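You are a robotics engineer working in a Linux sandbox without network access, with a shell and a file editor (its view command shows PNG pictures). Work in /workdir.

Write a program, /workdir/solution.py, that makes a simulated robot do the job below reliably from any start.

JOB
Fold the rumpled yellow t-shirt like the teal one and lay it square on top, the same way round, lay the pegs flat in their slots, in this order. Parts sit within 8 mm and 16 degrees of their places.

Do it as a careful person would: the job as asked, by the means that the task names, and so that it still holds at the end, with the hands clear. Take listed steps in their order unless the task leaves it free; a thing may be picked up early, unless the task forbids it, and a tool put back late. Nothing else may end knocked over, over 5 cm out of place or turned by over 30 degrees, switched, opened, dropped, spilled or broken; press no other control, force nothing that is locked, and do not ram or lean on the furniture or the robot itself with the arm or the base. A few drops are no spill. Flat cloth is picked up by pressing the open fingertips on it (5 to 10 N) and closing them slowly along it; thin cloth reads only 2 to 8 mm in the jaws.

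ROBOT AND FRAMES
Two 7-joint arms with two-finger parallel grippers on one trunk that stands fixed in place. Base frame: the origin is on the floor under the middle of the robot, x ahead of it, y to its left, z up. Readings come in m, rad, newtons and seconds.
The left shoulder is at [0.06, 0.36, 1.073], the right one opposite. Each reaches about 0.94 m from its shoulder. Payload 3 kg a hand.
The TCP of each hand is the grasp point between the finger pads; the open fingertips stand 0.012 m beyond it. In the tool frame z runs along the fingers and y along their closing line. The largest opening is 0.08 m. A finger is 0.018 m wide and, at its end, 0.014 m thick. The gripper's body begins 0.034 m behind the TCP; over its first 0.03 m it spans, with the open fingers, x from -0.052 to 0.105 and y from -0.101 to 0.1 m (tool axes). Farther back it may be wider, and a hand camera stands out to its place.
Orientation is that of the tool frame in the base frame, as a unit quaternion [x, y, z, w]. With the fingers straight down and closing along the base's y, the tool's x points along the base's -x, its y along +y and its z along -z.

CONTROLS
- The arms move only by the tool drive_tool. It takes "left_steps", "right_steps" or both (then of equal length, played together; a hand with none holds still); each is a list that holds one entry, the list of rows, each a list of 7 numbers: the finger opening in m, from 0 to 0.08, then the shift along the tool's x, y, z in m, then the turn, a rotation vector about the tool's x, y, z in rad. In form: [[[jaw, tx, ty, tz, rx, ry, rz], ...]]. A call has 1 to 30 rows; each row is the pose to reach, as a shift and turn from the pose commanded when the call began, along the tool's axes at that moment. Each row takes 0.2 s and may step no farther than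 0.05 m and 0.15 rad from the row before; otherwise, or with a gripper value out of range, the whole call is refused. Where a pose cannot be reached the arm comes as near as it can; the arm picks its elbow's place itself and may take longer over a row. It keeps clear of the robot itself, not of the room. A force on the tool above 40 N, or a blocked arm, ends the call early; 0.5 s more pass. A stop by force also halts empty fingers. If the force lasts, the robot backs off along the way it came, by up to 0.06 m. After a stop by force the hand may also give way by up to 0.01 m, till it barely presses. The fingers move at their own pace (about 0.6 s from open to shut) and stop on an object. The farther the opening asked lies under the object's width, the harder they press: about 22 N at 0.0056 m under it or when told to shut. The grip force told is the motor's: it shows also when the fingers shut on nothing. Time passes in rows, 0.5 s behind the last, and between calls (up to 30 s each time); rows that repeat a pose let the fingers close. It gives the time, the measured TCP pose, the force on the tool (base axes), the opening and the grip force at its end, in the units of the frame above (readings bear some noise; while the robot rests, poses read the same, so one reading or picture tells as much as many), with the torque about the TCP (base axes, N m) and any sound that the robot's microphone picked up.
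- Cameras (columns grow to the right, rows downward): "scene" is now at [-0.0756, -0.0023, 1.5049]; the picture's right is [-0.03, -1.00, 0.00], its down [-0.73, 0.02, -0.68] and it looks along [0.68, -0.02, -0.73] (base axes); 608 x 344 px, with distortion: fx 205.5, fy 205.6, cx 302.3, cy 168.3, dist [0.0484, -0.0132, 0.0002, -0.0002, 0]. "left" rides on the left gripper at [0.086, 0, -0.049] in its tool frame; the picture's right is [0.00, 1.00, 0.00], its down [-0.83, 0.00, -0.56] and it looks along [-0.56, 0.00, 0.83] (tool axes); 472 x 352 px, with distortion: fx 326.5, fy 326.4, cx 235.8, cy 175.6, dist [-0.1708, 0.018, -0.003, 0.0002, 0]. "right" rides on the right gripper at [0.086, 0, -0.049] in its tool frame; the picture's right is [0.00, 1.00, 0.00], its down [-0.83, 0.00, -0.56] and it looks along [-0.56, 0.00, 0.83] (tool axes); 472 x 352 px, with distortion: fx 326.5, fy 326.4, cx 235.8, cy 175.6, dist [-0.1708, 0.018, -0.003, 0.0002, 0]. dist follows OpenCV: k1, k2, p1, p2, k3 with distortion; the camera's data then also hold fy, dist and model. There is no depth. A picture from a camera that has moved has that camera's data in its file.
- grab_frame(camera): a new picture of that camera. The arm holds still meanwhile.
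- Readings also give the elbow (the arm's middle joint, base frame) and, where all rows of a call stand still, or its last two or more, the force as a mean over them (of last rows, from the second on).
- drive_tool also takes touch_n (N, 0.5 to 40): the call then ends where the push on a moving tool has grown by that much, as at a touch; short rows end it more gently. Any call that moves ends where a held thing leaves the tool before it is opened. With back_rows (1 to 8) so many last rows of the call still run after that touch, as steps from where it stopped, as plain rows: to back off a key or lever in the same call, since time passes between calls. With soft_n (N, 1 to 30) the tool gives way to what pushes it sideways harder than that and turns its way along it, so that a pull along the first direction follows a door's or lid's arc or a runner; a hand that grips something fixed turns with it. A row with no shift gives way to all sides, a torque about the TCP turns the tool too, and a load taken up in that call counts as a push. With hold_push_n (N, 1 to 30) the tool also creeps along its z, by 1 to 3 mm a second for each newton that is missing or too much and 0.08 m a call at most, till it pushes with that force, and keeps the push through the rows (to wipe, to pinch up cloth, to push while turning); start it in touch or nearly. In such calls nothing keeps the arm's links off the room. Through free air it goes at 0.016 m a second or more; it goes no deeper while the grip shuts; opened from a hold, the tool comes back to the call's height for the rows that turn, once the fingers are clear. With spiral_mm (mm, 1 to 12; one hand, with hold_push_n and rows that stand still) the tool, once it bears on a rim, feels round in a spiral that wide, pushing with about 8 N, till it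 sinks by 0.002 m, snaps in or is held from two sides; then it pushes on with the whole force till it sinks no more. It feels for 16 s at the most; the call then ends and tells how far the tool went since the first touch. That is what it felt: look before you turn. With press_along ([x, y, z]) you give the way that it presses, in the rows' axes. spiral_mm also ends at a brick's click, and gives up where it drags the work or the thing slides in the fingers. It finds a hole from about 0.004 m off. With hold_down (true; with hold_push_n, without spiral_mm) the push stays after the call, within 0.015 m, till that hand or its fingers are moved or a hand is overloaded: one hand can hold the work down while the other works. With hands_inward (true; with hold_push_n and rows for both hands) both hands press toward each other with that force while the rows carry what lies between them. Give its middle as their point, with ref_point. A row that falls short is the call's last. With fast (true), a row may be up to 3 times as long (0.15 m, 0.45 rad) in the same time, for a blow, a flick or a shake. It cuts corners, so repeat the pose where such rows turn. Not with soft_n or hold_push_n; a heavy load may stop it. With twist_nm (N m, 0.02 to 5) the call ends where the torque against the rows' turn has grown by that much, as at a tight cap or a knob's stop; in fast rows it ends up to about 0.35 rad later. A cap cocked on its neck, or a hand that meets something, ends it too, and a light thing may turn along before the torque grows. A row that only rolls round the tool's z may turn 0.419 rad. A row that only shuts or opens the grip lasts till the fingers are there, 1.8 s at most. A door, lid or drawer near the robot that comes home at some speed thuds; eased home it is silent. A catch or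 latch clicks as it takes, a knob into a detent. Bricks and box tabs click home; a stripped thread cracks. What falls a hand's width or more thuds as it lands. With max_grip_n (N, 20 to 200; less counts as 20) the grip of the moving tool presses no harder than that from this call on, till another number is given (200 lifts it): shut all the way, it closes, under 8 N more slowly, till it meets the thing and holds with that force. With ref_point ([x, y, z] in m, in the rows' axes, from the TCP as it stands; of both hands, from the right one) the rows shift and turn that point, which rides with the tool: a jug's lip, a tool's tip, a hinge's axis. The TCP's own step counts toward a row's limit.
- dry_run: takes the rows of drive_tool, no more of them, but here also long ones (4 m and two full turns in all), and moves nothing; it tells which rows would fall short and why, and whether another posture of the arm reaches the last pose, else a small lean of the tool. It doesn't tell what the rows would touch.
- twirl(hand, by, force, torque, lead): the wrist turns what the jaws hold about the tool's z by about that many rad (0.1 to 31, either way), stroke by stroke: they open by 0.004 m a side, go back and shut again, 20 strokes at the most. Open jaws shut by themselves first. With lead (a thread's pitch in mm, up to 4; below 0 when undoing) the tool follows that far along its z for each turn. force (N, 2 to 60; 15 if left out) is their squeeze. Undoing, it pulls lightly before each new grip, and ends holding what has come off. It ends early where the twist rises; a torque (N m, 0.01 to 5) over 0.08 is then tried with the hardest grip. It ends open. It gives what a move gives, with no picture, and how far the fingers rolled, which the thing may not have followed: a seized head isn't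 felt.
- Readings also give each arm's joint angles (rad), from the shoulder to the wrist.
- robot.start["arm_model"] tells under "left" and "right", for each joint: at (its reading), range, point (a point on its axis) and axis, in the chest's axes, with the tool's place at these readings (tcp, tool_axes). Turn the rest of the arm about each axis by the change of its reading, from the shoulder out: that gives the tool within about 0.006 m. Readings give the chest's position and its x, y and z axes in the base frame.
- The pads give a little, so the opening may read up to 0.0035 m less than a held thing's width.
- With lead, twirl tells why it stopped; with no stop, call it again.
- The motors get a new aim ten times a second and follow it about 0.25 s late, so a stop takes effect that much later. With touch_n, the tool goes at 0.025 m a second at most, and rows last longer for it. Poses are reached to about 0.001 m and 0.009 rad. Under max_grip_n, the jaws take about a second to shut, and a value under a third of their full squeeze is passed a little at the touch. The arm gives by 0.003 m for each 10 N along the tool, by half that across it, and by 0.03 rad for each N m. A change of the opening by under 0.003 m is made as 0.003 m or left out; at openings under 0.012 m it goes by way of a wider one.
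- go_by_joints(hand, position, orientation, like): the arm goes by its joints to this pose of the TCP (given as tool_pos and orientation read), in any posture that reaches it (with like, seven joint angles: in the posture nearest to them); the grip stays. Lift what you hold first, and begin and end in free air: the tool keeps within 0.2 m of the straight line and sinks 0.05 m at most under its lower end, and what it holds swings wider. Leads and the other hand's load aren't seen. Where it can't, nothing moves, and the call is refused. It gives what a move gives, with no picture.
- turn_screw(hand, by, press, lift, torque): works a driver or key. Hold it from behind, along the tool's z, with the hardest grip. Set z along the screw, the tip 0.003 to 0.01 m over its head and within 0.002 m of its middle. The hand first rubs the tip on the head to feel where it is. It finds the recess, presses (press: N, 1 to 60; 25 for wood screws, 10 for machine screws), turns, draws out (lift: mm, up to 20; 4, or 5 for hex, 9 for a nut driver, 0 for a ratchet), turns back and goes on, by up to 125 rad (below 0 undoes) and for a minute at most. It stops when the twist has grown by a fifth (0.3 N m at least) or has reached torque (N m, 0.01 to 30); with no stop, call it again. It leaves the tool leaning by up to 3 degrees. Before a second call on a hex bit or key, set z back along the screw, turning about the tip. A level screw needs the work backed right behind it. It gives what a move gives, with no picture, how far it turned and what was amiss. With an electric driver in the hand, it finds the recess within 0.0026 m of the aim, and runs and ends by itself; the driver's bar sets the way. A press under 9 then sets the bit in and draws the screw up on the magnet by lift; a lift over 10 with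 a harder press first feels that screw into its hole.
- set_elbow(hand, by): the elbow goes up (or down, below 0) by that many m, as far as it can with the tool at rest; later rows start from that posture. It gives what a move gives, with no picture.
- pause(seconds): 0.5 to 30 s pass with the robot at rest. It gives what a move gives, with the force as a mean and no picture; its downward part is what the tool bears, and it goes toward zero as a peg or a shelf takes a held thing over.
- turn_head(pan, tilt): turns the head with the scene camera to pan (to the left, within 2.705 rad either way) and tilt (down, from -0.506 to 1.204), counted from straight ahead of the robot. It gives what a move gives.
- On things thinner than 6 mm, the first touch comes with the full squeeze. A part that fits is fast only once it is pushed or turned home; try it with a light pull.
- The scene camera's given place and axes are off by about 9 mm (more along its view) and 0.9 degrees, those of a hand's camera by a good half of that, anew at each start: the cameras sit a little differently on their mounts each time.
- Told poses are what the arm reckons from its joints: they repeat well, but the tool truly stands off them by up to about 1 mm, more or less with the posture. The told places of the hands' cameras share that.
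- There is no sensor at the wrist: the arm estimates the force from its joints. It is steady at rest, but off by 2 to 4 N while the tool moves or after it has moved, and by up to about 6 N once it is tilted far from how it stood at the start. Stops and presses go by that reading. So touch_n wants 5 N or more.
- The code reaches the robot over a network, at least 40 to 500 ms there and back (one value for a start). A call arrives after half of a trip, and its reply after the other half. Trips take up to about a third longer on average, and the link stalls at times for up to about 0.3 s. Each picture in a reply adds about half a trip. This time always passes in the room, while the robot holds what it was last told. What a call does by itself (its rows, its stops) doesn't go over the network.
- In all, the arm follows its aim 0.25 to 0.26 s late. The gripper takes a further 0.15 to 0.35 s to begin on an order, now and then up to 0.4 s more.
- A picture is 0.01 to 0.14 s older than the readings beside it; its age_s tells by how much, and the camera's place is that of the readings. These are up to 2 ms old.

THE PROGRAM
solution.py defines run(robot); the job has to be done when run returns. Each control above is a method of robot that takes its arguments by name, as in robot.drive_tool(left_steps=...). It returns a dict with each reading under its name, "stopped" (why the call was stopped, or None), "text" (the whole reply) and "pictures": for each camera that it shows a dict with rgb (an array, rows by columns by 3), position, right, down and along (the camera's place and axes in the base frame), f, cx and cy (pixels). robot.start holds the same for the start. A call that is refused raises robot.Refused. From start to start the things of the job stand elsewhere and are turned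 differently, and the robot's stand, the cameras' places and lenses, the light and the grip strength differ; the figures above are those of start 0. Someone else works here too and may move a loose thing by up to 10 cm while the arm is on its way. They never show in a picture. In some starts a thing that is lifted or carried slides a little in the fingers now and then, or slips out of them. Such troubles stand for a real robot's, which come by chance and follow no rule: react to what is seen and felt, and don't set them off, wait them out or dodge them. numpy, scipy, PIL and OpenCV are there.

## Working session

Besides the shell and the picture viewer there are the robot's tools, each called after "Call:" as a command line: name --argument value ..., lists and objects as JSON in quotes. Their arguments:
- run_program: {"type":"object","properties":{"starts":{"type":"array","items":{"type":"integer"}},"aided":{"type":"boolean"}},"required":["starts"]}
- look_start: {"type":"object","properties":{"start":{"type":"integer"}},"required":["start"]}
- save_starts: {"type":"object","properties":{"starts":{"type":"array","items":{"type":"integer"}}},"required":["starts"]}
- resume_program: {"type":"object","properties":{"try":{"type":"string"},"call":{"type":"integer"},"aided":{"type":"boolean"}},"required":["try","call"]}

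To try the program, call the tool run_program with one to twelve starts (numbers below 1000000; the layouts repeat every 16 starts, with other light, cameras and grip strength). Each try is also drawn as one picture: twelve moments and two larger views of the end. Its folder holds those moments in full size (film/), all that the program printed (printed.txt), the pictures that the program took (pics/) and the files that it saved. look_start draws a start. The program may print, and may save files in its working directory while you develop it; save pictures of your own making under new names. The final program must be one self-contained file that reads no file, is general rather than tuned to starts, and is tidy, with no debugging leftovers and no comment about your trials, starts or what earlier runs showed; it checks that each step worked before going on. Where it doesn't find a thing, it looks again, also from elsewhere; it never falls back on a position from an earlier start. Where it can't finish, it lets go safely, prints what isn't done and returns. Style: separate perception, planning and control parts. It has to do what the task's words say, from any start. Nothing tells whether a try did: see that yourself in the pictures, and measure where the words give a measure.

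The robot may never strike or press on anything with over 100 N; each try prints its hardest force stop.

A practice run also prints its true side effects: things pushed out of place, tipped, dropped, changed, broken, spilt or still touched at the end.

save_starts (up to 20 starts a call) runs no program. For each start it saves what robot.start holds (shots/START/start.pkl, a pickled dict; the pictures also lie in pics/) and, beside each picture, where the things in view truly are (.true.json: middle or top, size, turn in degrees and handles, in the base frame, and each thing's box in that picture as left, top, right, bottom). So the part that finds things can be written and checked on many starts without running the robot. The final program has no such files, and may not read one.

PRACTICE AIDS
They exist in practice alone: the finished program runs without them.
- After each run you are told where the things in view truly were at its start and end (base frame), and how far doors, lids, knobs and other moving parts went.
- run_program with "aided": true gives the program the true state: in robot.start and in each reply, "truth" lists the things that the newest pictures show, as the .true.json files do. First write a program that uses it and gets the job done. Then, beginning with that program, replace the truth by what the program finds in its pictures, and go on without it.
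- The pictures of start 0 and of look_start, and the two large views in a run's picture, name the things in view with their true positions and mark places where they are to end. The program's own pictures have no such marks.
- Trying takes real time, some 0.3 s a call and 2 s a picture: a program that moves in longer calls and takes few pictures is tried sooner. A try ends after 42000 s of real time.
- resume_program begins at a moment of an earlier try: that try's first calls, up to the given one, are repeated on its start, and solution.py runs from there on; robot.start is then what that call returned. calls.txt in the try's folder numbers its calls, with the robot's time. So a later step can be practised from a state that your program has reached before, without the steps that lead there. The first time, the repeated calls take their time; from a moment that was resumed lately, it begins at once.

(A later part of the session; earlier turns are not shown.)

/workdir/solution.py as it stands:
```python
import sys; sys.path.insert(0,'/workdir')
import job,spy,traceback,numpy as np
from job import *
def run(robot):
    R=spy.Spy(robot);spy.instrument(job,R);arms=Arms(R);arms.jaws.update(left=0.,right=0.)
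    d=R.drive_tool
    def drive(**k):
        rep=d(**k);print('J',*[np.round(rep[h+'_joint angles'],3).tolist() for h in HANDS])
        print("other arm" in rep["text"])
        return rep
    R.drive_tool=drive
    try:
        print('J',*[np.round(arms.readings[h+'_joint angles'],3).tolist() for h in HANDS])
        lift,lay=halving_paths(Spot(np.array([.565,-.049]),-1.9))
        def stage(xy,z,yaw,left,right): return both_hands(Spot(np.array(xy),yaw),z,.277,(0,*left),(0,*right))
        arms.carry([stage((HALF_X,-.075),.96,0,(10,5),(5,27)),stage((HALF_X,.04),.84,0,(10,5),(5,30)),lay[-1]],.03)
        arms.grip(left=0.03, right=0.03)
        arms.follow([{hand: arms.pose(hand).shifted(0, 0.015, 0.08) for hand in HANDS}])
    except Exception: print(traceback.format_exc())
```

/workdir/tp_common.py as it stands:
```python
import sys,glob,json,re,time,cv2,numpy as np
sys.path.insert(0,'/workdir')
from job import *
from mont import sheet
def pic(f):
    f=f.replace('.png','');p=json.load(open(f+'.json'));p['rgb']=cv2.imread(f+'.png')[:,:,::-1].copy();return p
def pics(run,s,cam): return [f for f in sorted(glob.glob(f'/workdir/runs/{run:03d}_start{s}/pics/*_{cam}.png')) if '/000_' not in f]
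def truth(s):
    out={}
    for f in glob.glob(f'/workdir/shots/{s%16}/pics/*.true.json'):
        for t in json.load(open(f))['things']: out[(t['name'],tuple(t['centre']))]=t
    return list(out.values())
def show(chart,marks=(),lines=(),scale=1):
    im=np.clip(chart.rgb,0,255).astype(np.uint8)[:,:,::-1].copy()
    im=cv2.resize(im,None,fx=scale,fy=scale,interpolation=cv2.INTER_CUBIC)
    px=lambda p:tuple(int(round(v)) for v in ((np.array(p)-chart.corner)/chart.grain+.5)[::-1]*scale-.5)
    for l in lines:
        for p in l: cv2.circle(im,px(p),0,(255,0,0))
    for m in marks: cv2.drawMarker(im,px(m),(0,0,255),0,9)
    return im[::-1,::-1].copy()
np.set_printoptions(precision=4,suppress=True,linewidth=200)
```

```bash
cd /workdir; cat src/2_perception.py
```

```text
# ---------------------------------------------------------------- perception

class View:
    """A picture with its camera; mount corrects the camera's told place and axes."""

    def __init__(self, picture, mount=np.zeros(6)):
        axes = Rotation.from_matrix([picture[k] for k in ("right", "down", "along")]).as_matrix()
        self.rgb = picture["rgb"]
        self.place = np.array(picture["position"]) + mount[:3] @ axes
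        self.axes = Rotation.from_rotvec(mount[3:]).as_matrix() @ axes
        self.lens = np.array([[picture["f"], 0, picture["cx"]],
                              [0, picture.get("fy", picture["f"]), picture["cy"]], [0, 0, 1.0]])
        self.dist = np.array(picture.get("dist", np.zeros(5)), float)

    def pixels(self, xy, z):
        """Where points show in the picture; far outside of it for those out of view."""
        seen = (np.insert(xy, 2, z, axis=-1) - self.place) @ self.axes.T
        x, y = np.moveaxis(seen[..., :2] / np.maximum(seen[..., 2:], 1e-3), -1, 0)
        k1, k2, p1, p2, k3 = self.dist
        r2 = x * x + y * y
        gain = 1 + r2 * (k1 + r2 * (k2 + r2 * k3))
        bent = np.stack([x * gain + 2 * p1 * x * y + p2 * (r2 + 2 * x * x),
                         y * gain + 2 * p2 * x * y + p1 * (r2 + 2 * y * y)], -1)
        return np.where(r2[..., None] < 1.6, bent * self.lens.diagonal()[:2] + self.lens[:2, 2], -99)

    def points(self, pixels, z):
        """Where the rays through these pixels come down to the height z."""
        flat = cv2.undistortPoints(np.reshape(pixels, (-1, 1, 2)), self.lens, self.dist)[:, 0]
        rays = np.insert(flat, 2, 1, axis=1) @ self.axes
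        return self.place[:2] + rays[:, :2] * (z - self.place[2]) / rays[:, 2:]


class Chart:
    """A view redrawn to scale on the level plane at height z; rows run along x."""

    def __init__(self, view, z, middle, radius, grain=0.001):
        self.grain, self.corner = grain, np.asarray(middle, float) - radius
        steps = np.arange(int(2 * radius / grain)) * grain
        self.xy = self.corner + np.stack(np.meshgrid(steps, steps, indexing="ij"), -1)
        pixels = view.pixels(self.xy, z).astype(np.float32)
        self.seen = np.all((pixels > 1) & (pixels < np.array(view.rgb.shape[1::-1]) - 2), -1)
        self.rgb = cv2.remap(view.rgb.astype(np.float32), pixels, None, cv2.INTER_LINEAR)
        red, green, blue = cv2.split(np.log(cv2.GaussianBlur(self.rgb, (0, 0), 1.0) + 6))
        self.redness, self.yellowness, self.green, self.blue = red - green, green - blue, green, blue

    def yellow(self):
        tinted = (self.yellowness > 0.33) & (self.redness > -0.03)
        return self.seen & tinted & (self.yellowness - self.redness > 0.24)

    def red(self):
        return self.seen & (self.redness > 0.55) & (self.redness - self.yellowness > 0.4)

    def teal(self, limit):
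        return self.seen & (self.redness < limit)

    def sample(self, layer, xy):
        cells = np.moveaxis((xy - self.corner) / self.grain, -1, 0)
        return map_coordinates(layer.astype(np.float32), cells, order=1)

    def disc(self, size):
        return cv2.getStructuringElement(cv2.MORPH_ELLIPSE, (int(size / self.grain) | 1,) * 2)

    def blobs(self, mask, least_area, thinnest):
        """The patches of a mask with their holes filled, the largest first."""
        mask = cv2.morphologyEx(binary_fill_holes(mask).astype(np.uint8), cv2.MORPH_OPEN,
                                self.disc(thinnest))
        _, labels, stats, _ = cv2.connectedComponentsWithStats(mask)
        areas = stats[1:, cv2.CC_STAT_AREA] * self.grain ** 2
        return [labels == k + 1 for k in np.argsort(-areas) if areas[k] >= least_area]

    def outline(self, blob):
        rings, _ = cv2.findContours(blob.astype(np.uint8), cv2.RETR_EXTERNAL, cv2.CHAIN_APPROX_NONE)
        return self.corner + max(rings, key=len)[:, 0, ::-1] * self.grain

    def tips(self, blob, radius, most):
        """The outline's corners, with the direction into the blob at each.

        At a corner the blob fills no more than the share most of a disc.
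        """
        disc = self.disc(2 * radius).astype(np.float32)
        line = self.outline(blob)
        filled = self.sample(cv2.filter2D(blob.astype(np.float32), -1, disc / disc.sum()), line)
        cells, tips = self.xy[blob], []
        for k in np.argsort(filled)[:np.sum(filled < most)]:
            around = line[k] + radius * np.array([unit(a) for a in range(0, 360, 45)])
            in_view = self.sample(self.seen, around).min() > 0.5
            if in_view and all(distance(line[k], tip.xy) > 1.5 * radius for tip in tips):
                inside = cells[distance(cells, line[k]) < 1.5 * radius].mean(0)
                tips.append(Spot(line[k], heading(inside - line[k])))
        return tips


def box_around(points, near_yaw=0.0):
    """The spot and size of the smallest rectangle round the points, turned nearest to near_yaw."""
    middle, _, turn = cv2.minAreaRect(points.astype(np.float32))
    spot = Spot(np.array(middle, float), near_yaw + wrap(turn - near_yaw, 90))
    return spot, np.ptp(spot.local(points), axis=0)


def rim(size, left=0.0):
    """Points along a rectangle's sides and the outward direction at each."""
    points, normals = [], []
    for normal in np.array([[1, 0], [-1, 0], [0, 1], [0, -1]]):
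        along = np.abs(normal[::-1])
        half = along @ size / 2 - 0.002
        for t in np.linspace(-half, half, int(half / 0.001)):
            points.append(normal * np.array(size) / 2 + t * along + [0, left])
            normals.append(normal)
    return np.array(points), np.array(normals, float)


def fit_edges(chart, layer, usable, points, normals, guess, reach, contrast):
    """Shift and turn a model's edges to where the layer falls off along their normals.

    Returns the spot and the share of the usable edges that show there.
    """
    usable, layer = usable.astype(np.float32), layer.astype(np.float32)
    lever = np.abs(points).max()

    def shown(spot, across):
        ends = [spot.xy + (points + side * across * normals) @ spot.axes() for side in (-1, 1)]
        weight = chart.sample(usable, ends[0]) * chart.sample(usable, ends[1])
        fall = chart.sample(layer, ends[0]) - chart.sample(layer, ends[1])
        return weight @ np.tanh(np.maximum(fall, 0) / contrast) / max(weight.sum(), len(points) / 8)

    best, step = guess, reach / 3
    while step > chart.grain / 8:
        moves = np.arange(-3, 4) * step if best is guess else np.arange(-1, 2) * step
        spots = [Spot(best.xy + [dx, dy], best.yaw + np.degrees(turn / lever))
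                 for dx in moves for dy in moves for turn in moves]
        best = max(spots, key=lambda spot: shown(spot, max(step, 1.5 * chart.grain)))
        step *= 0.7
    return best, shown(best, 2 * chart.grain)


def match_cork(charts, reach):
    """For each chart after the first: patches of cork in the first, and their places in it."""
    first, size, margin = charts[0], 10, int(reach / charts[0].grain)
    greys = [chart.rgb.mean(2) for chart in charts]
    greys = [grey - cv2.GaussianBlur(grey, (0, 0), 5) for grey in greys]
    grainy = cv2.blur(np.abs(greys[0]), (7, 7))
    cork = first.seen & (grainy > 0.4 * np.percentile(grainy[first.seen], 95))
    cork &= cv2.dilate((first.red() | first.teal(-0.05)).astype(np.uint8), first.disc(0.004)) == 0
    cells = range(size + margin, len(cork) - size - margin, 12)
    spots = [(i, j) for i in cells for j in cells
             if cork[i - size:i + size + 1, j - size:j + size + 1].mean() > 0.9]
    matches = []
    for grey in greys[1:]:
        pairs = []
        for i, j in spots:
            patch, area = (image[i - r:i + r + 1, j - r:j + r + 1]
                           for image, r in ((greys[0], size), (grey, size + margin)))
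            score = cv2.matchTemplate(area, patch, cv2.TM_CCOEFF_NORMED)
            a, b = np.unravel_index(score.argmax(), score.shape)
            if score[a, b] > 0.7 and 0 < min(a, b) and max(a, b) < 2 * margin:
                peak = [k + (s[2] - s[0]) / (4 * s[1] - 2 * s[0] - 2 * s[2] + 1e-9)
                        for k, s in ((a, score[a - 1:a + 2, b]), (b, score[a, b - 1:b + 2]))]
                pairs.append([first.xy[i, j], first.xy[i, j] + (np.array(peak) - margin) * first.grain])
        matches.append(np.reshape(pairs, (-1, 2, 2)))
    return matches


def find_mount(pictures, mat_xy):
    """The correction of a hand camera that makes its pictures of the cork mat agree, or None.

    Each picture also gets a small correction of its own, for the error of the arm.
    """
    spread = np.repeat([[0.003, 0.0055]] + [[0.0004, 0.0006]] * len(pictures), 3, axis=1)

    def corrected(values):
        mount, *own = values.reshape(spread.shape) * spread
        return [View(picture, mount + extra) for picture, extra in zip(pictures, own)]

    def misfit(values):
        views = corrected(values)
        gaps = [views[0].points(a, MAT_Z) - views[k].points(b, MAT_Z) for k, a, b in pairs]
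        return np.r_[np.arcsinh(np.concatenate(gaps).ravel() / 0.0004), values]

    values = np.zeros(spread.size)
    for reach in (0.025, 0.004):
        told = corrected(values)
        matches = match_cork([Chart(view, MAT_Z, mat_xy, 0.21) for view in told], reach)
        pairs = [(k, told[0].pixels(m[:, 0], MAT_Z), told[k].pixels(m[:, 1], MAT_Z))
                 for k, m in enumerate(matches, 1) if len(m) >= 10]
        if len(pairs) < 2:
            return None
        values = least_squares(misfit, values, max_nfev=15).x
    return values[:6] * spread[0] if np.median(np.abs(misfit(values))) < 1 else None


def yellow_blob(view, z=CLOTH_Z, middle=(0.76, -0.05), radius=0.38):
    """The chart of a view and the shirt in it, or None for the shirt."""
    chart = Chart(view, z, middle, radius)
    closed = cv2.morphologyEx(chart.yellow().astype(np.uint8), cv2.MORPH_CLOSE, chart.disc(0.003))
    blobs = chart.blobs(closed, 0.0005, 0.003)
    return chart, blobs[0] if blobs else None


def find_sleeves(view):
    """The corners of cloth that stick out farthest to the left and to the right."""
    chart, blob = yellow_blob(view)
    tips = [] if blob is None else sorted(chart.tips(blob, 0.015, 0.41), key=lambda tip: tip.xy[1])
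    if len(tips) < 2 or distance(tips[0].xy, tips[-1].xy) < 0.17:
        return None
    return {"left": tips[-1], "right": tips[0]}


def corner_is_there(view, tip):
    """Whether a close view still shows this corner of cloth."""
    chart, blob = yellow_blob(view, middle=tip.xy, radius=0.06)
    return blob is not None and any(distance(other.xy, tip.xy) < 0.028
                                    for other in chart.tips(blob, 0.012, 0.42))


def straight_edge(line, across, span):
    """The outline's outermost edge in the direction across, within span along it.

    Returns a spot on it that faces outwards, and how far the edge strays from straight.
    """
    frame = Spot(np.zeros(2), across)
    out, along = frame.local(line).T
    marks = [t for t in np.arange(*sorted(span), 0.005) if np.any(np.abs(along - t) < 0.003)]
    if len(marks) < 8:
        return frame, np.inf
    edge = np.array([out[np.abs(along - t) < 0.003].max() for t in marks])
    slope, offset = np.polyfit(marks, edge, 1)
    stray = np.percentile(np.abs(edge - np.polyval([slope, offset], marks)), 90)
    middle = np.mean(span)
    return Spot(frame.at(offset + slope * middle, middle), across - np.degrees(np.arctan(slope))), stray


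def print_middle(chart, blob):
    """The middle of the blue part of the print on the shirt's front, or None."""
    hull = cv2.convexHull(cv2.findNonZero(blob.astype(np.uint8)))
    within = cv2.fillConvexPoly(np.zeros(blob.shape, np.uint8), hull, 1) > 0
    blue = chart.blobs(within & (chart.yellowness < -0.1), 0.0004, 0.005)
    return chart.xy[blue[0]].mean(0) if blue else None


def find_hem(view):
    """The middle of the hem, facing the collar, if the shirt lies open and face up."""
    chart, blob = yellow_blob(view)
    if blob is None or print_middle(chart, blob) is None:
        return None
    line = chart.outline(blob)
    near = line[:, 0].min()
    sides = [straight_edge(line, 90, (-near - 0.04, -near - 0.18)),
             straight_edge(line, -90, (near + 0.04, near + 0.18))]
    (left, _), (right, _) = sides
    hem, stray = straight_edge(line, 180, (-left.xy[1] + 0.03, -right.xy[1] - 0.03))
    width = distance(left.xy, right.xy)
    square = all(abs(wrap(side.yaw - hem.yaw + 90, 180)) < 8 and off < 0.008 for side, off in sides)
    if not square or stray > 0.008 or abs(width - SHIRT_SIZE[1]) > 0.025:
        return None
    hem = Spot(hem.xy, wrap(hem.yaw + 180))
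    return Spot(hem.at(0, hem.local((left.xy + right.xy) / 2)[1]), hem.yaw)


HalfFold = namedtuple("HalfFold", "edge length")


def find_half_fold(view):
    """The shirt folded in half with its collar to the right, or None.

    edge is the point of the fold in line with the neck, facing the collar, and
    length runs from there to the collar's points.
    """
    chart, blob = yellow_blob(view)
    front = None if blob is None else print_middle(chart, blob)
    if front is None:
        return None
    fold, stray = straight_edge(chart.outline(blob), 90, (-front[0] - 0.11, -front[0] + 0.09))
    fold = Spot(fold.xy, fold.yaw - 180)
    tips = np.reshape([fold.local(tip.xy) for tip in chart.tips(blob, 0.012, 0.42)], (-1, 2))
    middle = fold.local(front)[1]
    collar = [min(tips, key=lambda tip: distance(tip, [0.225, middle + side * COLLAR_WIDTH / 2]),
                  default=np.zeros(2)) for side in (-1, 1)]
    length, neck = np.mean(collar, axis=0)
    if stray > 0.008 or abs(distance(*collar) - COLLAR_WIDTH) > 0.035 or not 0.2 < length < 0.255:
        return None
    return HalfFold(Spot(fold.at(0, (neck + middle) / 2), fold.yaw), length)


def find_board(view, guess):
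    """The board under the pile, whichever shirt lies on top; guess is a spot near it."""
    chart = Chart(view, BOARD_Z, guess.xy, 0.33, 0.0015)
    cloth = chart.teal(-0.25) | chart.yellow()
    guesses = [guess]
    for blob in chart.blobs(cloth, 0.02, 0.01):
        top, _ = box_around(chart.xy[blob])
        lift = (PILE_Z - BOARD_Z) / (view.place[2] - BOARD_Z)
        guesses.append(Spot(top.xy + (view.place[:2] - top.xy) * lift, top.yaw))
    covered = cv2.dilate((cloth | chart.red()).astype(np.uint8), chart.disc(0.003)) > 0
    fits = [fit_edges(chart, chart.blue, chart.seen & ~covered, *rim(np.multiply(BOARD_SIZE, scale)),
                      spot, 0.024, 0.15) for spot in guesses for scale in (0.97, 1.0, 1.03)]
    board, shown = max(fits, key=lambda fit: fit[1])
    return board if shown > 0.6 else None


Garment = namedtuple("Garment", "spot outline")


def folded_shirt(line):
    """A folded shirt from its outline, facing one of its two ends."""
    box, size = box_around(line)
    if size[0] < size[1]:
        box = Spot(box.xy, box.yaw + 90)
    along = box.xy @ unit(box.yaw)
    left, _ = straight_edge(line, box.yaw + 90, (-along - 0.07, -along + 0.07))
    right, _ = straight_edge(line, box.yaw - 90, (along - 0.07, along + 0.07))
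    axis = Spot((left.xy + right.xy) / 2, (left.yaw + right.yaw) / 2)
    ahead = axis.local(line)[:, 0]
    return Garment(Spot(axis.at((ahead.max() + ahead.min()) / 2), axis.yaw), line)


def turned_round(shirt):
    return shirt._replace(spot=Spot(shirt.spot.xy, wrap(shirt.spot.yaw + 180)))


def find_teal(view, middle):
    """The teal shirt, facing the end that its neck is cut out of."""
    chart = Chart(view, PILE_Z - 0.01, middle, 0.25)
    blobs = chart.blobs(chart.teal(-0.15), 0.025, 0.004)
    if not blobs:
        return None
    shirt = folded_shirt(chart.outline(blobs[0]))
    ahead, aside = shirt.spot.local(shirt.outline).T
    ends = ahead[np.abs(aside) < 0.02]
    return turned_round(shirt) if ends.size and ends.max() > -ends.min() else shirt


def find_folded_yellow(view, middle):
    """The yellow shirt on the pile, if its front shows, facing the end away from its print."""
    chart, blob = yellow_blob(view, PILE_Z + 0.015, middle, 0.25)
    front = None if blob is None else print_middle(chart, blob)
    if front is None:
        return None
    shirt = folded_shirt(chart.outline(blob))
    return turned_round(shirt) if shirt.spot.local(front)[0] > 0 else shirt


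def lies_square(top, under):
    """Whether a folded shirt faces the same way as the one under it, with their edges together."""
    edges = [np.percentile(under.spot.local(shirt.outline), [2, 98], axis=0) for shirt in (top, under)]
    return np.abs(edges[0] - edges[1]).max() < 0.03 and abs(wrap(top.spot.yaw - under.spot.yaw)) < 16


def find_holder(view, guess=None):
    """The peg holder, facing along its slots; guess is where it was seen last."""
    reach = 0.003
    if guess is None:
        chart = Chart(view, HOLDER_Z, (0.78, 0.28), 0.3)
        for blob in chart.blobs(cv2.blur(chart.teal(0.0).astype(np.float32), (5, 5)) > 0.5, 0.008, 0.004):
            spot, size = box_around(chart.xy[blob])
            if size[0] > size[1]:
                spot, size = Spot(spot.xy, wrap(spot.yaw + 90, 180)), size[::-1]
            if np.abs(size - HOLDER_SIZE).max() < 0.025:
                guess, reach = spot, 0.009
    if guess is None:
        return None
    chart = Chart(view, HOLDER_Z, guess.xy, 0.11, 0.0004)
    rims = [rim(SLOT_SIZE, left) for left in slot_offsets()]
    points, normals = (np.concatenate(part) for part in zip(*rims))
    pegs = cv2.dilate(chart.red().astype(np.uint8), chart.disc(0.002)) > 0
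    holder, shown = fit_edges(chart, chart.green, chart.seen & ~pegs, points, -normals,
                              guess, reach, 0.5)
    within = chart.seen & ~pegs & np.all(2 * np.abs(holder.local(chart.xy)) < HOLDER_SIZE, axis=-1)
    return holder if shown > 0.12 and chart.teal(0.08)[within].sum() > 0.35 * within.sum() else None


def slot_offsets():
    return (np.arange(SLOTS) - (SLOTS - 1) / 2) * SLOT_PITCH


Peg = namedtuple("Peg", "spot floor")


def peg_shape(yaw, slant, grain):
    """A peg's two legs as they show at this slant, in a chart at half their height."""
    half = int(0.06 / grain)
    shape = np.zeros((2 * half + 1,) * 2, np.uint8)
    for side, z in product((-1, 1), np.linspace(-0.5, 0.5, 9) * PEG_HEIGHT):
        leg = [Spot(slant * z, yaw).at(end * (PEG_LENGTH / 2 - 0.001), side * left)
               for end, left in ((1, 0), (1, 0.004), (-1, PEG_WIDTH / 2), (-1, PEG_WIDTH / 2 - 0.003))]
        cv2.fillConvexPoly(shape, np.round(np.array(leg)[:, ::-1] / grain + half).astype(np.int32), 1)
    return shape.astype(np.float32)


def part_pegs(chart, patch, slant):
    """Lay pegs on a red patch of several, each where it covers the most that is left."""
    shapes = {yaw: peg_shape(yaw, slant, chart.grain) for yaw in range(0, 360, 4)}
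    size, cells = len(shapes[0]), np.argwhere(patch)
    low, high = cells.min(0), cells.max(0) + size
    gain = np.pad(np.where(patch, 1, -0.5), size // 2)[low[0]:high[0], low[1]:high[1]].astype(np.float32)
    for _ in range(SLOTS):
        scores = {yaw: cv2.matchTemplate(gain, shape, cv2.TM_CCORR) / shape.sum() for yaw, shape in shapes.items()}
        yaw = max(scores, key=lambda yaw: scores[yaw].max())
        if scores[yaw].max() < 0.35:
            return
        i, j = np.unravel_index(scores[yaw].argmax(), scores[yaw].shape)
        gain[i:i + size, j:j + size] *= 1 - shapes[yaw]
        yield Spot(chart.xy[low[0] + i, low[1] + j], wrap(yaw, 180))


def find_pegs(view, middle, radius, holder):
    """The pegs in view, each with the height of what it lies on."""
    z = MAT_Z + PEG_HEIGHT / 2
    chart = Chart(view, z, middle, radius, max(0.0005, radius / 400))
    joined = cv2.morphologyEx(chart.red().astype(np.uint8), cv2.MORPH_CLOSE, chart.disc(0.003))
    grainy = np.abs(chart.blue - cv2.GaussianBlur(chart.blue, (0, 0), 0.003 / chart.grain))
    pegs = []
    for blob in chart.blobs(joined, 0.0003, 0.0015):
        axis = np.linalg.eigh(np.cov(chart.xy[blob].T))[1][:, 1]
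        frame = Spot(chart.xy[blob].mean(0), wrap(heading(axis), 180))
        near, far = (cv2.dilate(blob.astype(np.uint8), chart.disc(d)) > 0 for d in (0.012, 0.03))
        floor = foot = MAT_Z if np.median(grainy[far & ~near]) > 0.025 else TABLE_Z
        if np.all(2 * np.abs(holder.local(frame.xy)) < HOLDER_SIZE):
            floor, foot = SLOT_Z, HOLDER_Z
        top, pixels = floor + PEG_HEIGHT, view.pixels(chart.outline(blob), z)
        lower, upper = (frame.local(view.points(pixels, height)) for height in (foot, top))
        low, high = np.maximum(lower.min(0), upper.min(0)), np.minimum(lower.max(0), upper.max(0))
        if np.any(high - low > [PEG_LENGTH + 0.012, PEG_WIDTH + 0.007]):
            for spot in part_pegs(chart, blob, (frame.xy - view.place[:2]) / (view.place[2] - z)):
                xy = view.points(view.pixels(spot.xy, z), (foot + top) / 2)[0]
                pegs.append(Peg(Spot(xy, spot.yaw), floor))
        elif high[0] - low[0] > 0.7 * PEG_LENGTH:
            pegs.append(Peg(Spot(frame.at(*(low + high) / 2), frame.yaw), floor))
    return pegs


def find_held_peg(view, grasp, foot_z):
    """Where the middle of the peg in the jaws is, told by the end nearer to the camera."""
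    chart = Chart(view, foot_z, grasp.at(-0.03), 0.035, 0.00025)
    ahead, left = np.moveaxis(grasp.local(chart.xy), -1, 0)
    window = (np.abs(left) < 0.014) & (ahead < -0.012)
    blobs = chart.blobs(chart.red() & window, 0.00002, 0.001)
    held = sum(blob for blob in blobs if ahead[blob].max() > -0.016)
    if not np.any(held):
        return None
    end = np.percentile(ahead[held > 0], 0.5)
    sides = np.percentile(left[(held > 0) & (ahead < end + 0.004)], [1, 99])
    return grasp.at(end + PEG_LENGTH / 2 - 0.001, sides.mean())


def spring_height(views, holder, slot):
    """How high the bright spring of the peg in a slot is above that of one lying flat, from two views."""
    z, dots, slants = SLOT_Z + PEG_HEIGHT, [], []
    for view in views:
        chart, seen = Chart(view, z, slot.xy, 0.014, 0.0004), find_holder(view, holder)
        if seen is None or chart.red().mean() < 0.1:
            return np.inf
        white = cv2.GaussianBlur(chart.rgb.min(2), (0, 0), 0.001 / chart.grain)
        by_peg = cv2.dilate(chart.red().astype(np.uint8), chart.disc(0.006)) > 0
        peak = np.unravel_index((white * by_peg * (chart.redness > -0.03)).argmax(), white.shape)
        dot = chart.xy[(white > 0.75 * white[peak]) & (distance(chart.xy, chart.xy[peak]) < 0.005)].mean(0)
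        dots.append(dot - seen.at(*holder.local(slot.xy)))
        slants.append((dot - view.place[:2]) / (view.place[2] - z))
    apart = slants[0] - slants[1]
    return (dots[0] - dots[1]) @ apart / (apart @ apart)


def slot_spots(holder):
    """The slots from left to right."""
    return [Spot(holder.at(0, left), holder.yaw) for left in slot_offsets()[::-1]]


Survey = namedtuple("Survey", "holder empty seated loose")


def survey_pegs(view):
    """The holder, the numbers of its empty slots, the pegs in slots by number and the others, or None."""
    holder = find_holder(view)
    if holder is None:
        return None
    empty, seated, loose = set(range(SLOTS)), {}, []
    for peg in find_pegs(view, holder.at(-0.1), 0.3, holder):
        turn = wrap(peg.spot.yaw - holder.yaw, 180)
        gaps = np.abs([slot.local(peg.spot.xy) for slot in slot_spots(holder)])
        if peg.floor == SLOT_Z:
            empty -= set(np.flatnonzero(gaps[:, 1] < PEG_WIDTH + abs(unit(turn)[1]) * PEG_LENGTH / 2))
        within = np.flatnonzero(np.all(gaps < [0.012, 0.008], axis=1))
        if within.size and abs(turn) < 14:
            seated[within[0]] = peg
        else:
            loose.append(peg)
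    if not loose and len(seated) < SLOTS:
        return None
    return Survey(holder, sorted(empty), seated, sorted(loose, key=lambda peg: (-peg.floor, -peg.spot.xy[1])))
```

```bash
cd /workdir; for s in 92 93 96 97; do echo == $s; grep -n "halve_shirt" runs/030_start$s/log.txt | cut -c1-200 | head -12; done; cat tp_clear.py | head -70; cat kin.py | head -80
```

```text
== 92
38:31 t76 halve_shirt>carry 23r  |l [0.806 -0.068 1.035] o0.0041 f1 e0.23 |r [0.530 -0.070 1.037] o0.0041 f-0 e-0.31
39:32 t80 halve_shirt>carry 14r  |l [0.807 0.148 0.774] o0.0041 f1 e0.32 |r [0.529 0.150 0.775] o0.0041 f1 e-0.15
40:33 t82 halve_shirt>grip 1r  |l [0.807 0.149 0.773] o0.0299 f2 e0.32 |r [0.529 0.150 0.776] o0.0299 f0 e-0.15
41:34 t83 fold_in_half>halve_shirt 2r  |l [0.807 0.164 0.853] o0.0299 f0 e0.34 |r [0.529 0.166 0.856] o0.0299 f1 e-0.15
42:35 t87 fold_in_half>halve_shirt 17r  |r [0.619 -0.450 1.080] o0.0801 f1 e-0.40
43:36 t90 halve_shirt>search 10r  |l [0.600 0.049 1.079] o0.0797 f-2 e0.30
== 93
38:31 t70 halve_shirt>carry 23r  |l [0.808 -0.069 1.036] o0.0043 f0 e0.23 |r [0.529 -0.069 1.036] o0.0032 f0 e-0.31
39:32 t74 halve_shirt>carry 14r  |l [0.804 0.149 0.775] o0.0043 f-1 e0.32 |r [0.531 0.151 0.776] o0.0032 f2 e-0.14
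40:33 t76 halve_shirt>grip 1r  |l [0.804 0.151 0.773] o0.0304 f0 e0.32 |r [0.531 0.151 0.776] o0.0302 f2 e-0.14
41:34 t77 fold_in_half>halve_shirt 2r  |l [0.804 0.166 0.854] o0.0304 f-0 e0.34 |r [0.530 0.166 0.856] o0.0302 f0 e-0.14
42:35 t81 fold_in_half>halve_shirt 17r  |r [0.621 -0.451 1.079] o0.0800 f0 e-0.39
43:36 t84 halve_shirt>search 10r  |l [0.600 0.050 1.080] o0.0798 f-0 e0.30
== 96
38:31 t61 halve_shirt>carry 23r  |l [0.806 -0.070 1.032] o0.0039 f2 e0.22 |r [0.530 -0.069 1.036] o0.0039 f0 e-0.31
39:32 t62 halve_shirt>carry 14r stopped in row 1 (left hand): the arm was blocked (arm near the other arm); the  |l [0.806 -0.070 1.032] o0.0039 f1 e0.22 |r [0.530 -0.069 1.036] o0.0039 f0 e-0.31
== 97
38:31 t59 halve_shirt>carry 23r  |l [0.808 -0.070 1.033] o0.0036 f-1 e0.23 |r [0.531 -0.070 1.037] o0.0032 f1 e-0.31
39:32 t63 halve_shirt>carry 14r  |l [0.807 0.150 0.774] o0.0036 f1 e0.32 |r [0.528 0.150 0.775] o0.0032 f1 e-0.14
40:33 t64 halve_shirt>grip 1r  |l [0.807 0.150 0.774] o0.0295 f1 e0.32 |r [0.529 0.150 0.775] o0.0302 f1 e-0.14
41:34 t65 fold_in_half>halve_shirt 2r  |l [0.807 0.165 0.855] o0.0295 f2 e0.33 |r [0.529 0.166 0.855] o0.0302 f0 e-0.14
42:35 t69 fold_in_half>halve_shirt 17r  |r [0.621 -0.451 1.081] o0.0799 f0 e-0.39
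43:36 t72 halve_shirt>search 10r  |l [0.600 0.050 1.080] o0.0799 f1 e0.30
from tp_common import *
import kin
K=kin.load()
def skel(h,q):
    x,R,P,A=K[h].fk(q);return [P[3],P[4],P[5],P[6],x-R[:,2]*.06],x,R
def segs(S): return np.concatenate([np.linspace(a,b,20) for a,b in zip(S,S[1:])])
def clear(ql,qr,dz=0):
    L,R=segs(skel('left',ql)[0])+[0,0,dz],segs(skel('right',qr)[0]);D=np.linalg.norm(L[:,None]-R[None],axis=-1);i,j=np.unravel_index(D.argmin(),D.shape)
    return '%.3f (seg %.1f/%.1f) %s'%(D.min(),i/20,j/20,L[i]-R[j])
import ast
Js=[[np.array(ast.literal_eval(x)) for x in re.findall(r'\[[^\]]*\]',l)] for l in open('runs/031_start96/log.txt') if l.startswith('J')]
if __name__=='__main__':
    print(np.array(skel('left',Js[3][0])[0]),np.array(skel('right',Js[3][1])[0]))
    for ql,qr in Js: print(clear(ql,qr),'|',clear(ql,qr,-.027))
    def stage(xy,z,yaw,left,right,span=.277): return both_hands(Spot(np.array(xy),yaw),z,span,(0,*left),(0,*right))
    for name,v in {'old':(((10,15),(18,15)),((10,20),(15,20)),((10,15),(15,25)),((10,10),(15,25))),
      'a':(((10,20),(18,3)),((10,22),(15,10)),((10,18),(15,20)),((10,10),(15,25))),
      'b':(((10,15),(22,0)),((10,20),(22,8)),((10,15),(20,20)),((10,10),(20,25))),
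      'c':(((10,15),(18,0)),((10,15),(18,5)),((10,15),(18,20)),((10,10),(18,25)))}.items():
        print(name)
        for (y,z),r,J in zip([(-.07,1.04),(-.075,.96),(.04,.84),(.15,.775)],v,Js[3:]):
            P=stage((HALF_X,y),z,0,*r);q=[K[h].ik(P[h].place,P[h].axes,j)[0] for h,j in zip(HANDS,J)]
            print('  ',clear(*q),'|',clear(*q,-.027),[round(stretch(h,P[h]),3) for h in HANDS])
import numpy as np, pickle
from scipy.spatial.transform import Rotation as Rot
DOWN = np.diag([-1.0, 1.0, -1.0])
def tool_rot(yaw=0.0, lean=0.0, lean_dir=0.0):
    a = np.radians(lean_dir)
    axis = np.array([np.sin(a), -np.cos(a), 0.0])
    return Rot.from_rotvec(axis*np.radians(lean)).as_matrix() @ Rot.from_euler('z', yaw, degrees=True).as_matrix() @ DOWN
def rod(a,t):
    K=np.array([[0,-a[2],a[1]],[a[2],0,-a[0]],[-a[1],a[0],0]])
    return np.eye(3)+np.sin(t)*K+(1-np.cos(t))*K@K
class Kin:
    def __init__(s,m,chest):
        s.at=np.array(m['at']);s.rng=np.array(m['range']);s.pt=np.array(m['point'])+chest
        s.ax=np.array(m['axis']);s.ax/=np.linalg.norm(s.ax,axis=1)[:,None]
        s.tcp=np.array(m['tcp'])+chest;s.R=Rot.from_matrix(np.array(m['tool_axes']).T).as_matrix()
    def fk(s,q):
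        R=np.eye(3);t=np.zeros(3);P=[];A=[]
        for i in range(7):
            P.append(R@s.pt[i]+t);A.append(R@s.ax[i])
            r=rod(s.ax[i],q[i]-s.at[i])
            t=t+R@(s.pt[i]-r@s.pt[i]);R=R@r
        return R@s.tcp+t,R@s.R,np.array(P),np.array(A)
    def ik(s,p,R,q0=None,it=80):
        q=np.array(s.at if q0 is None else q0,float)
        for _ in range(it):
            x,Rx,P,A=s.fk(q)
            e=np.r_[p-x,0.3*Rot.from_matrix(R@Rx.T).as_rotvec()]
            if np.linalg.norm(e)<2e-4:break
            J=np.r_[np.cross(A,x-P).T,0.3*A.T]
            free=np.ones(7)
            for _ in range(2):
                Jf=J*free
                dq=Jf.T@np.linalg.solve(Jf@Jf.T+1e-4*np.eye(6),e)
                free[((q<=s.rng[:,0]+.051)&(dq<0))|((q>=s.rng[:,1]-.051)&(dq>0))]=0
            dq*=min(1,0.3/np.abs(dq).max())
            q=np.clip(q+dq,s.rng[:,0]+.05,s.rng[:,1]-.05)
        return q,np.linalg.norm(e)
def load():
    d=pickle.load(open('/workdir/shots/0/start.pkl','rb'))
    return {h:Kin(d['arm_model'][h],np.array(d['chest position'])) for h in('left','right')}
if __name__=='__main__':
    K=load()
    for lean in [0,15,30,45]:
        print('lean',lean)
        for y in [0.36,0.2,0.1,0,-0.1,-0.2,-0.36,-0.5]:
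            k=K['right'];q=k.ik(np.array([.55,y,.9]),tool_rot())[0];best=0
            for x in np.arange(.4,1.0,.01):
                ld=np.degrees(np.arctan2(y+.36,x-.06))
                q,e=k.ik(np.array([x,y,.752]),tool_rot(0,lean,ld),q)
                if e<1e-3:best=x
            print(y,round(best,2),end=' | ')
        print()
```

```bash
cd /workdir; cat tp_pile.py; cat sl.sh; cat spy.py; python3 tp_pile.py 030 92 93 94 95 97 98 99 100 101 102 103
```

```text
# usage: tp_pile.py run starts... -> v/a.png : rectified pile after lay-down, with teal rectangle; prints truth corners in the teal frame
from tp_common import *
import ast
def info(run,s):
    L=open(f'/workdir/runs/{run:03d}_start{s}/log.txt').read().split('\n')
    out=[];last=None;teal=None;mount=np.zeros(6);var=''
    for l in L:
        if l.startswith('VAR'): var=l
        m=re.match(r'(\d+) pic (\w+)',l)
        if m: last=(int(m.group(1)),m.group(2))
        if '= find_mount [' in l: mount=np.array(l.split('[')[1].strip(']').split(),float)
        if '= find_teal' in l:
            m=re.search(r"'\[([-\d. ]+)\] ([-\d]+)'\)$",l)
            if m: teal=Spot(np.array(m.group(1).split(),float),float(m.group(2)))
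            else:
                m=re.search(r"\(\('\[([-\d. ]+)\] ([-\d.]+)'",l);teal=Spot(np.array(m.group(1).split(),float),float(m.group(2)))
        if '= find_folded_yellow' in l:
            t=ast.literal_eval(l[l.index('{'):l.rindex('}')+1]) if '{' in l and 'name' in l else None
            out.append((last,teal,mount,t,var))
    return out
def picfile(run,s,n):
    fs=sorted(glob.glob(f'/workdir/runs/{run:03d}_start{s}/pics/*.png'));fs=[f for f in fs if '/000_' not in f]
    L=[int(l.split()[0]) for l in open(f'/workdir/runs/{run:03d}_start{s}/log.txt') if re.match(r'\d+ pic',l)]
    return fs[L.index(n)]
if __name__=='__main__':
    run=int(sys.argv[1]);ims=[]
    for s in map(int,sys.argv[2:]):
        for (n,cam),teal,mount,t,var in info(run,s):
            v=View(pic(picfile(run,s,n)),mount);c=Chart(v,0.80,teal.xy,0.17,0.001)
            R=rim(np.array([0.229,0.189]))[0][::3]@teal.axes()+teal.xy
            im=show(c,[x[:2] for x in t['corners']]+[t['neck'][:2]] if t else [],[R])
            cv2.putText(im,str(s),(5,20),0,0.7,(0,0,255),2);ims.append(im)
            if t:
                C=teal.local(np.array(t['corners'])[:,:2])*1000
                o=[min(C,key=lambda p:distance(p,[a*114,b*94])) for a,b in((1,1),(1,-1),(-1,1),(-1,-1))]
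                print(s,var,'FL,FR,NL,NR',*['(%.0f,%.0f)'%tuple(p) for p in o],'mid(%.0f,%.0f)'%tuple(teal.local(np.array(t['centre'][:2]))*1000),'neck(%.0f,%.0f)'%tuple(teal.local(np.array(t['neck'][:2]))*1000),'top',t['top_z'])
    cv2.imwrite('/workdir/v/a.png',sheet(ims,4))
#!/bin/bash
# short log of the shirt part
sed '/lay_pegs/,$d' runs/$1/log.txt | grep -v "^[0-9]* pic\|find_holder" | sed 's/stopped in row [0-9]* (\(left\|right\) hand): the force on the tool/STOP/; s/fold_shirt>//; s/fold_in_half>//; s/lay_on_pile>//' | cut -c1-${2:-150}
"""dev: robot proxy that logs each call"""
import sys,os,re,time,traceback,numpy as np
from scipy.spatial.transform import Rotation as Rot
def start_no(): return int(re.search(r'start(\d+)',os.getcwd()).group(1))
def r3(v): return '['+' '.join('%.3f'%x for x in v)+']'
class Spy:
    def __init__(s,robot):
        s.r=robot;s.Refused=robot.Refused;s.start=dict(robot.start);s.truth={};s.seen=[];s.n=0
        sys.stdout=open('log.txt','w',buffering=1)
        if 'left_opening' not in s.start: s.start.update(robot.pause(seconds=0.5))
    def where(s):
        return [f.name for f in traceback.extract_stack() if f.filename.endswith(('job.py','solution.py')) and f.name not in('play','follow','move','look','picture','<listcomp>','<genexpr>','run','work')][-2:]
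    def show(s,rep,hands,extra):
        s.n+=1
        print(f"{s.n} t{rep['time_s']:.0f}",'>'.join(s.where()),extra,(rep['stopped'] or '')[:80],*[f"|{h[0]} {r3(rep[h+'_tool_pos'])} o{rep[h+'_opening']:.4f} f{rep[h+'_wrist_force'][2]:.0f} e{rep[h+'_elbow'][1]:.2f}" for h in hands])
        s.maxe=max(getattr(s,'maxe',0),rep['left_elbow'][1])
        odd=[l[:200] for l in rep['text'].split('\n') if l and not l.startswith(('left_','right_','time_s','chest','head','left joints','right joints','truth','Done','done','stopped in','stops so'))]
        if odd: print('   !',odd)
    def drive_tool(s,**kw):
        rep=s.r.drive_tool(**kw);hands=[h for h in('left','right') if h+'_steps' in kw]
        s.show(rep,hands,f"{len(kw[hands[0]+'_steps'][0])}r");return rep
    def go_by_joints(s,**kw):
        rep=s.r.go_by_joints(**kw);s.show(rep,[kw['hand']],'joints');return rep
    def pause(s,**kw): s.n+=1;return s.r.pause(**kw)
    def grab_frame(s,camera):
        rep=s.r.grab_frame(camera=camera);s.n+=1;s.seen=rep.get('truth') or []
        for t in s.seen: s.truth[t['name'].split(' t-')[0].replace('folded ','').split()[-1]]=t
        print(s.n,'pic',camera);return rep
def trace(mod,name,fn):
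    f=getattr(mod,name)
    def g(*a,**k):
        out=f(*a,**k)
        try: print('  =',name,fn(out,*a))
        except Exception as e: print('  =',name,'?',repr(e))
        return out
    setattr(mod,name,g)
def sp(s): return None if s is None else r3(s.xy)+' %.1f'%s.yaw
def tr(t): return r3(t['centre'][:2])+' %.0f'%(t['yaw']+90)
def instrument(job,R):
    T=R.truth;import numpy as np
    trace(job,'find_mount',lambda m,*a:None if m is None else r3(m))
    trace(job,'find_sleeves',lambda s,*a:s and [sp(x) for x in s.values()])
    trace(job,'corner_is_there',lambda s,*a:s)
    trace(job,'find_hem',lambda s,*a:(sp(s),T and T['yellow']['own_corners'][:2]))
    trace(job,'find_half_fold',lambda s,*a:(s and (sp(s.edge),'%.3f'%s.length),T and [T['yellow'].get(k) for k in('own_corners','neck','top_z')]))
    trace(job,'find_board',lambda s,*a:(sp(s),T and tr(T['board'])))
    trace(job,'find_teal',lambda s,*a:(s and (sp(s.spot),0),T and tr(T['teal'])))
    trace(job,'find_folded_yellow',lambda s,*a:(s and (sp(s.spot),0),T and T['yellow']))
    def pegs(c): 
        P=[t for t in R.seen if t['name']=='red peg'];t=min(P,key=lambda t:np.linalg.norm(t['centre'][:2]-c));return r3(t['centre']),t['yaw'],t.get('tilt')
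    trace(job,'find_held_peg',lambda s,v,g,z:(None if s is None else r3(g.local(s)*1000),T and (r3(g.local(np.array(min([t for t in R.seen if t['name']=='red peg'],key=lambda t:np.linalg.norm(t['centre'][:2]-g.xy))['centre'][:2]))*1000),pegs(g.xy))))
    trace(job,'find_holder',lambda s,*a:(sp(s),T and tr(T['holder'])))
    trace(job,'survey_pegs',lambda s,*a:s and ([int(k) for k in s.empty],[int(k) for k in s.seated],[sp(p.spot) for p in s.loose]))
    trace(job,'spring_height',lambda s,v,h,sl:('%.1f'%(s*1000),T and pegs(sl.xy)))
    T0=job.Trouble.__init__
    def init(self,*a): print('  TROUBLE',*a);T0(self,*a)
    job.Trouble.__init__=init
92 VAR (0.016, -0.004, 30) FL,FR,NL,NR (93,100) (104,-83) (-106,94) (-108,-83) mid(-10,1) neck(112,-8) top 0.833
93 VAR (0.02, -0.008, 0) FL,FR,NL,NR (93,101) (99,-100) (-114,85) (-111,-86) mid(-10,3) neck(111,-6) top 0.832
94 VAR (0.02, -0.008, 30) FL,FR,NL,NR (96,94) (109,-81) (-114,93) (-109,-86) mid(-11,4) neck(110,-4) top 0.825
95 VAR (0.016, -0.004, 30) FL,FR,NL,NR (95,84) (107,-90) (-113,89) (-103,-78) mid(-8,3) neck(113,-7) top 0.833
97 VAR (0.02, -0.008, 30) FL,FR,NL,NR (97,109) (109,-98) (-101,98) (-106,-85) mid(-4,6) neck(115,-1) top 0.83
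98 VAR (0.016, -0.004, 30) FL,FR,NL,NR (88,96) (101,-99) (-116,92) (-110,-90) mid(-12,3) neck(110,-1) top 0.83
99 VAR (0.02, -0.008, 0) FL,FR,NL,NR (91,96) (101,-99) (-111,88) (-117,-74) mid(-9,6) neck(111,-5) top 0.833
100 VAR (0.02, -0.008, 30) FL,FR,NL,NR (92,97) (110,-78) (-112,88) (-112,-90) mid(-10,2) neck(112,-6) top 0.827
101 VAR (0.016, -0.004, 30) FL,FR,NL,NR (95,92) (105,-99) (-114,93) (-107,-88) mid(-10,3) neck(111,-2) top 0.828
102 VAR (0.02, -0.008, 0) FL,FR,NL,NR (105,88) (104,-102) (-119,83) (-118,-77) mid(-12,-1) neck(112,-8) top 0.828
103 VAR (0.02, -0.008, 30) FL,FR,NL,NR (91,103) (110,-83) (-111,84) (-103,-83) mid(-8,3) neck(112,-6) top 0.829
```

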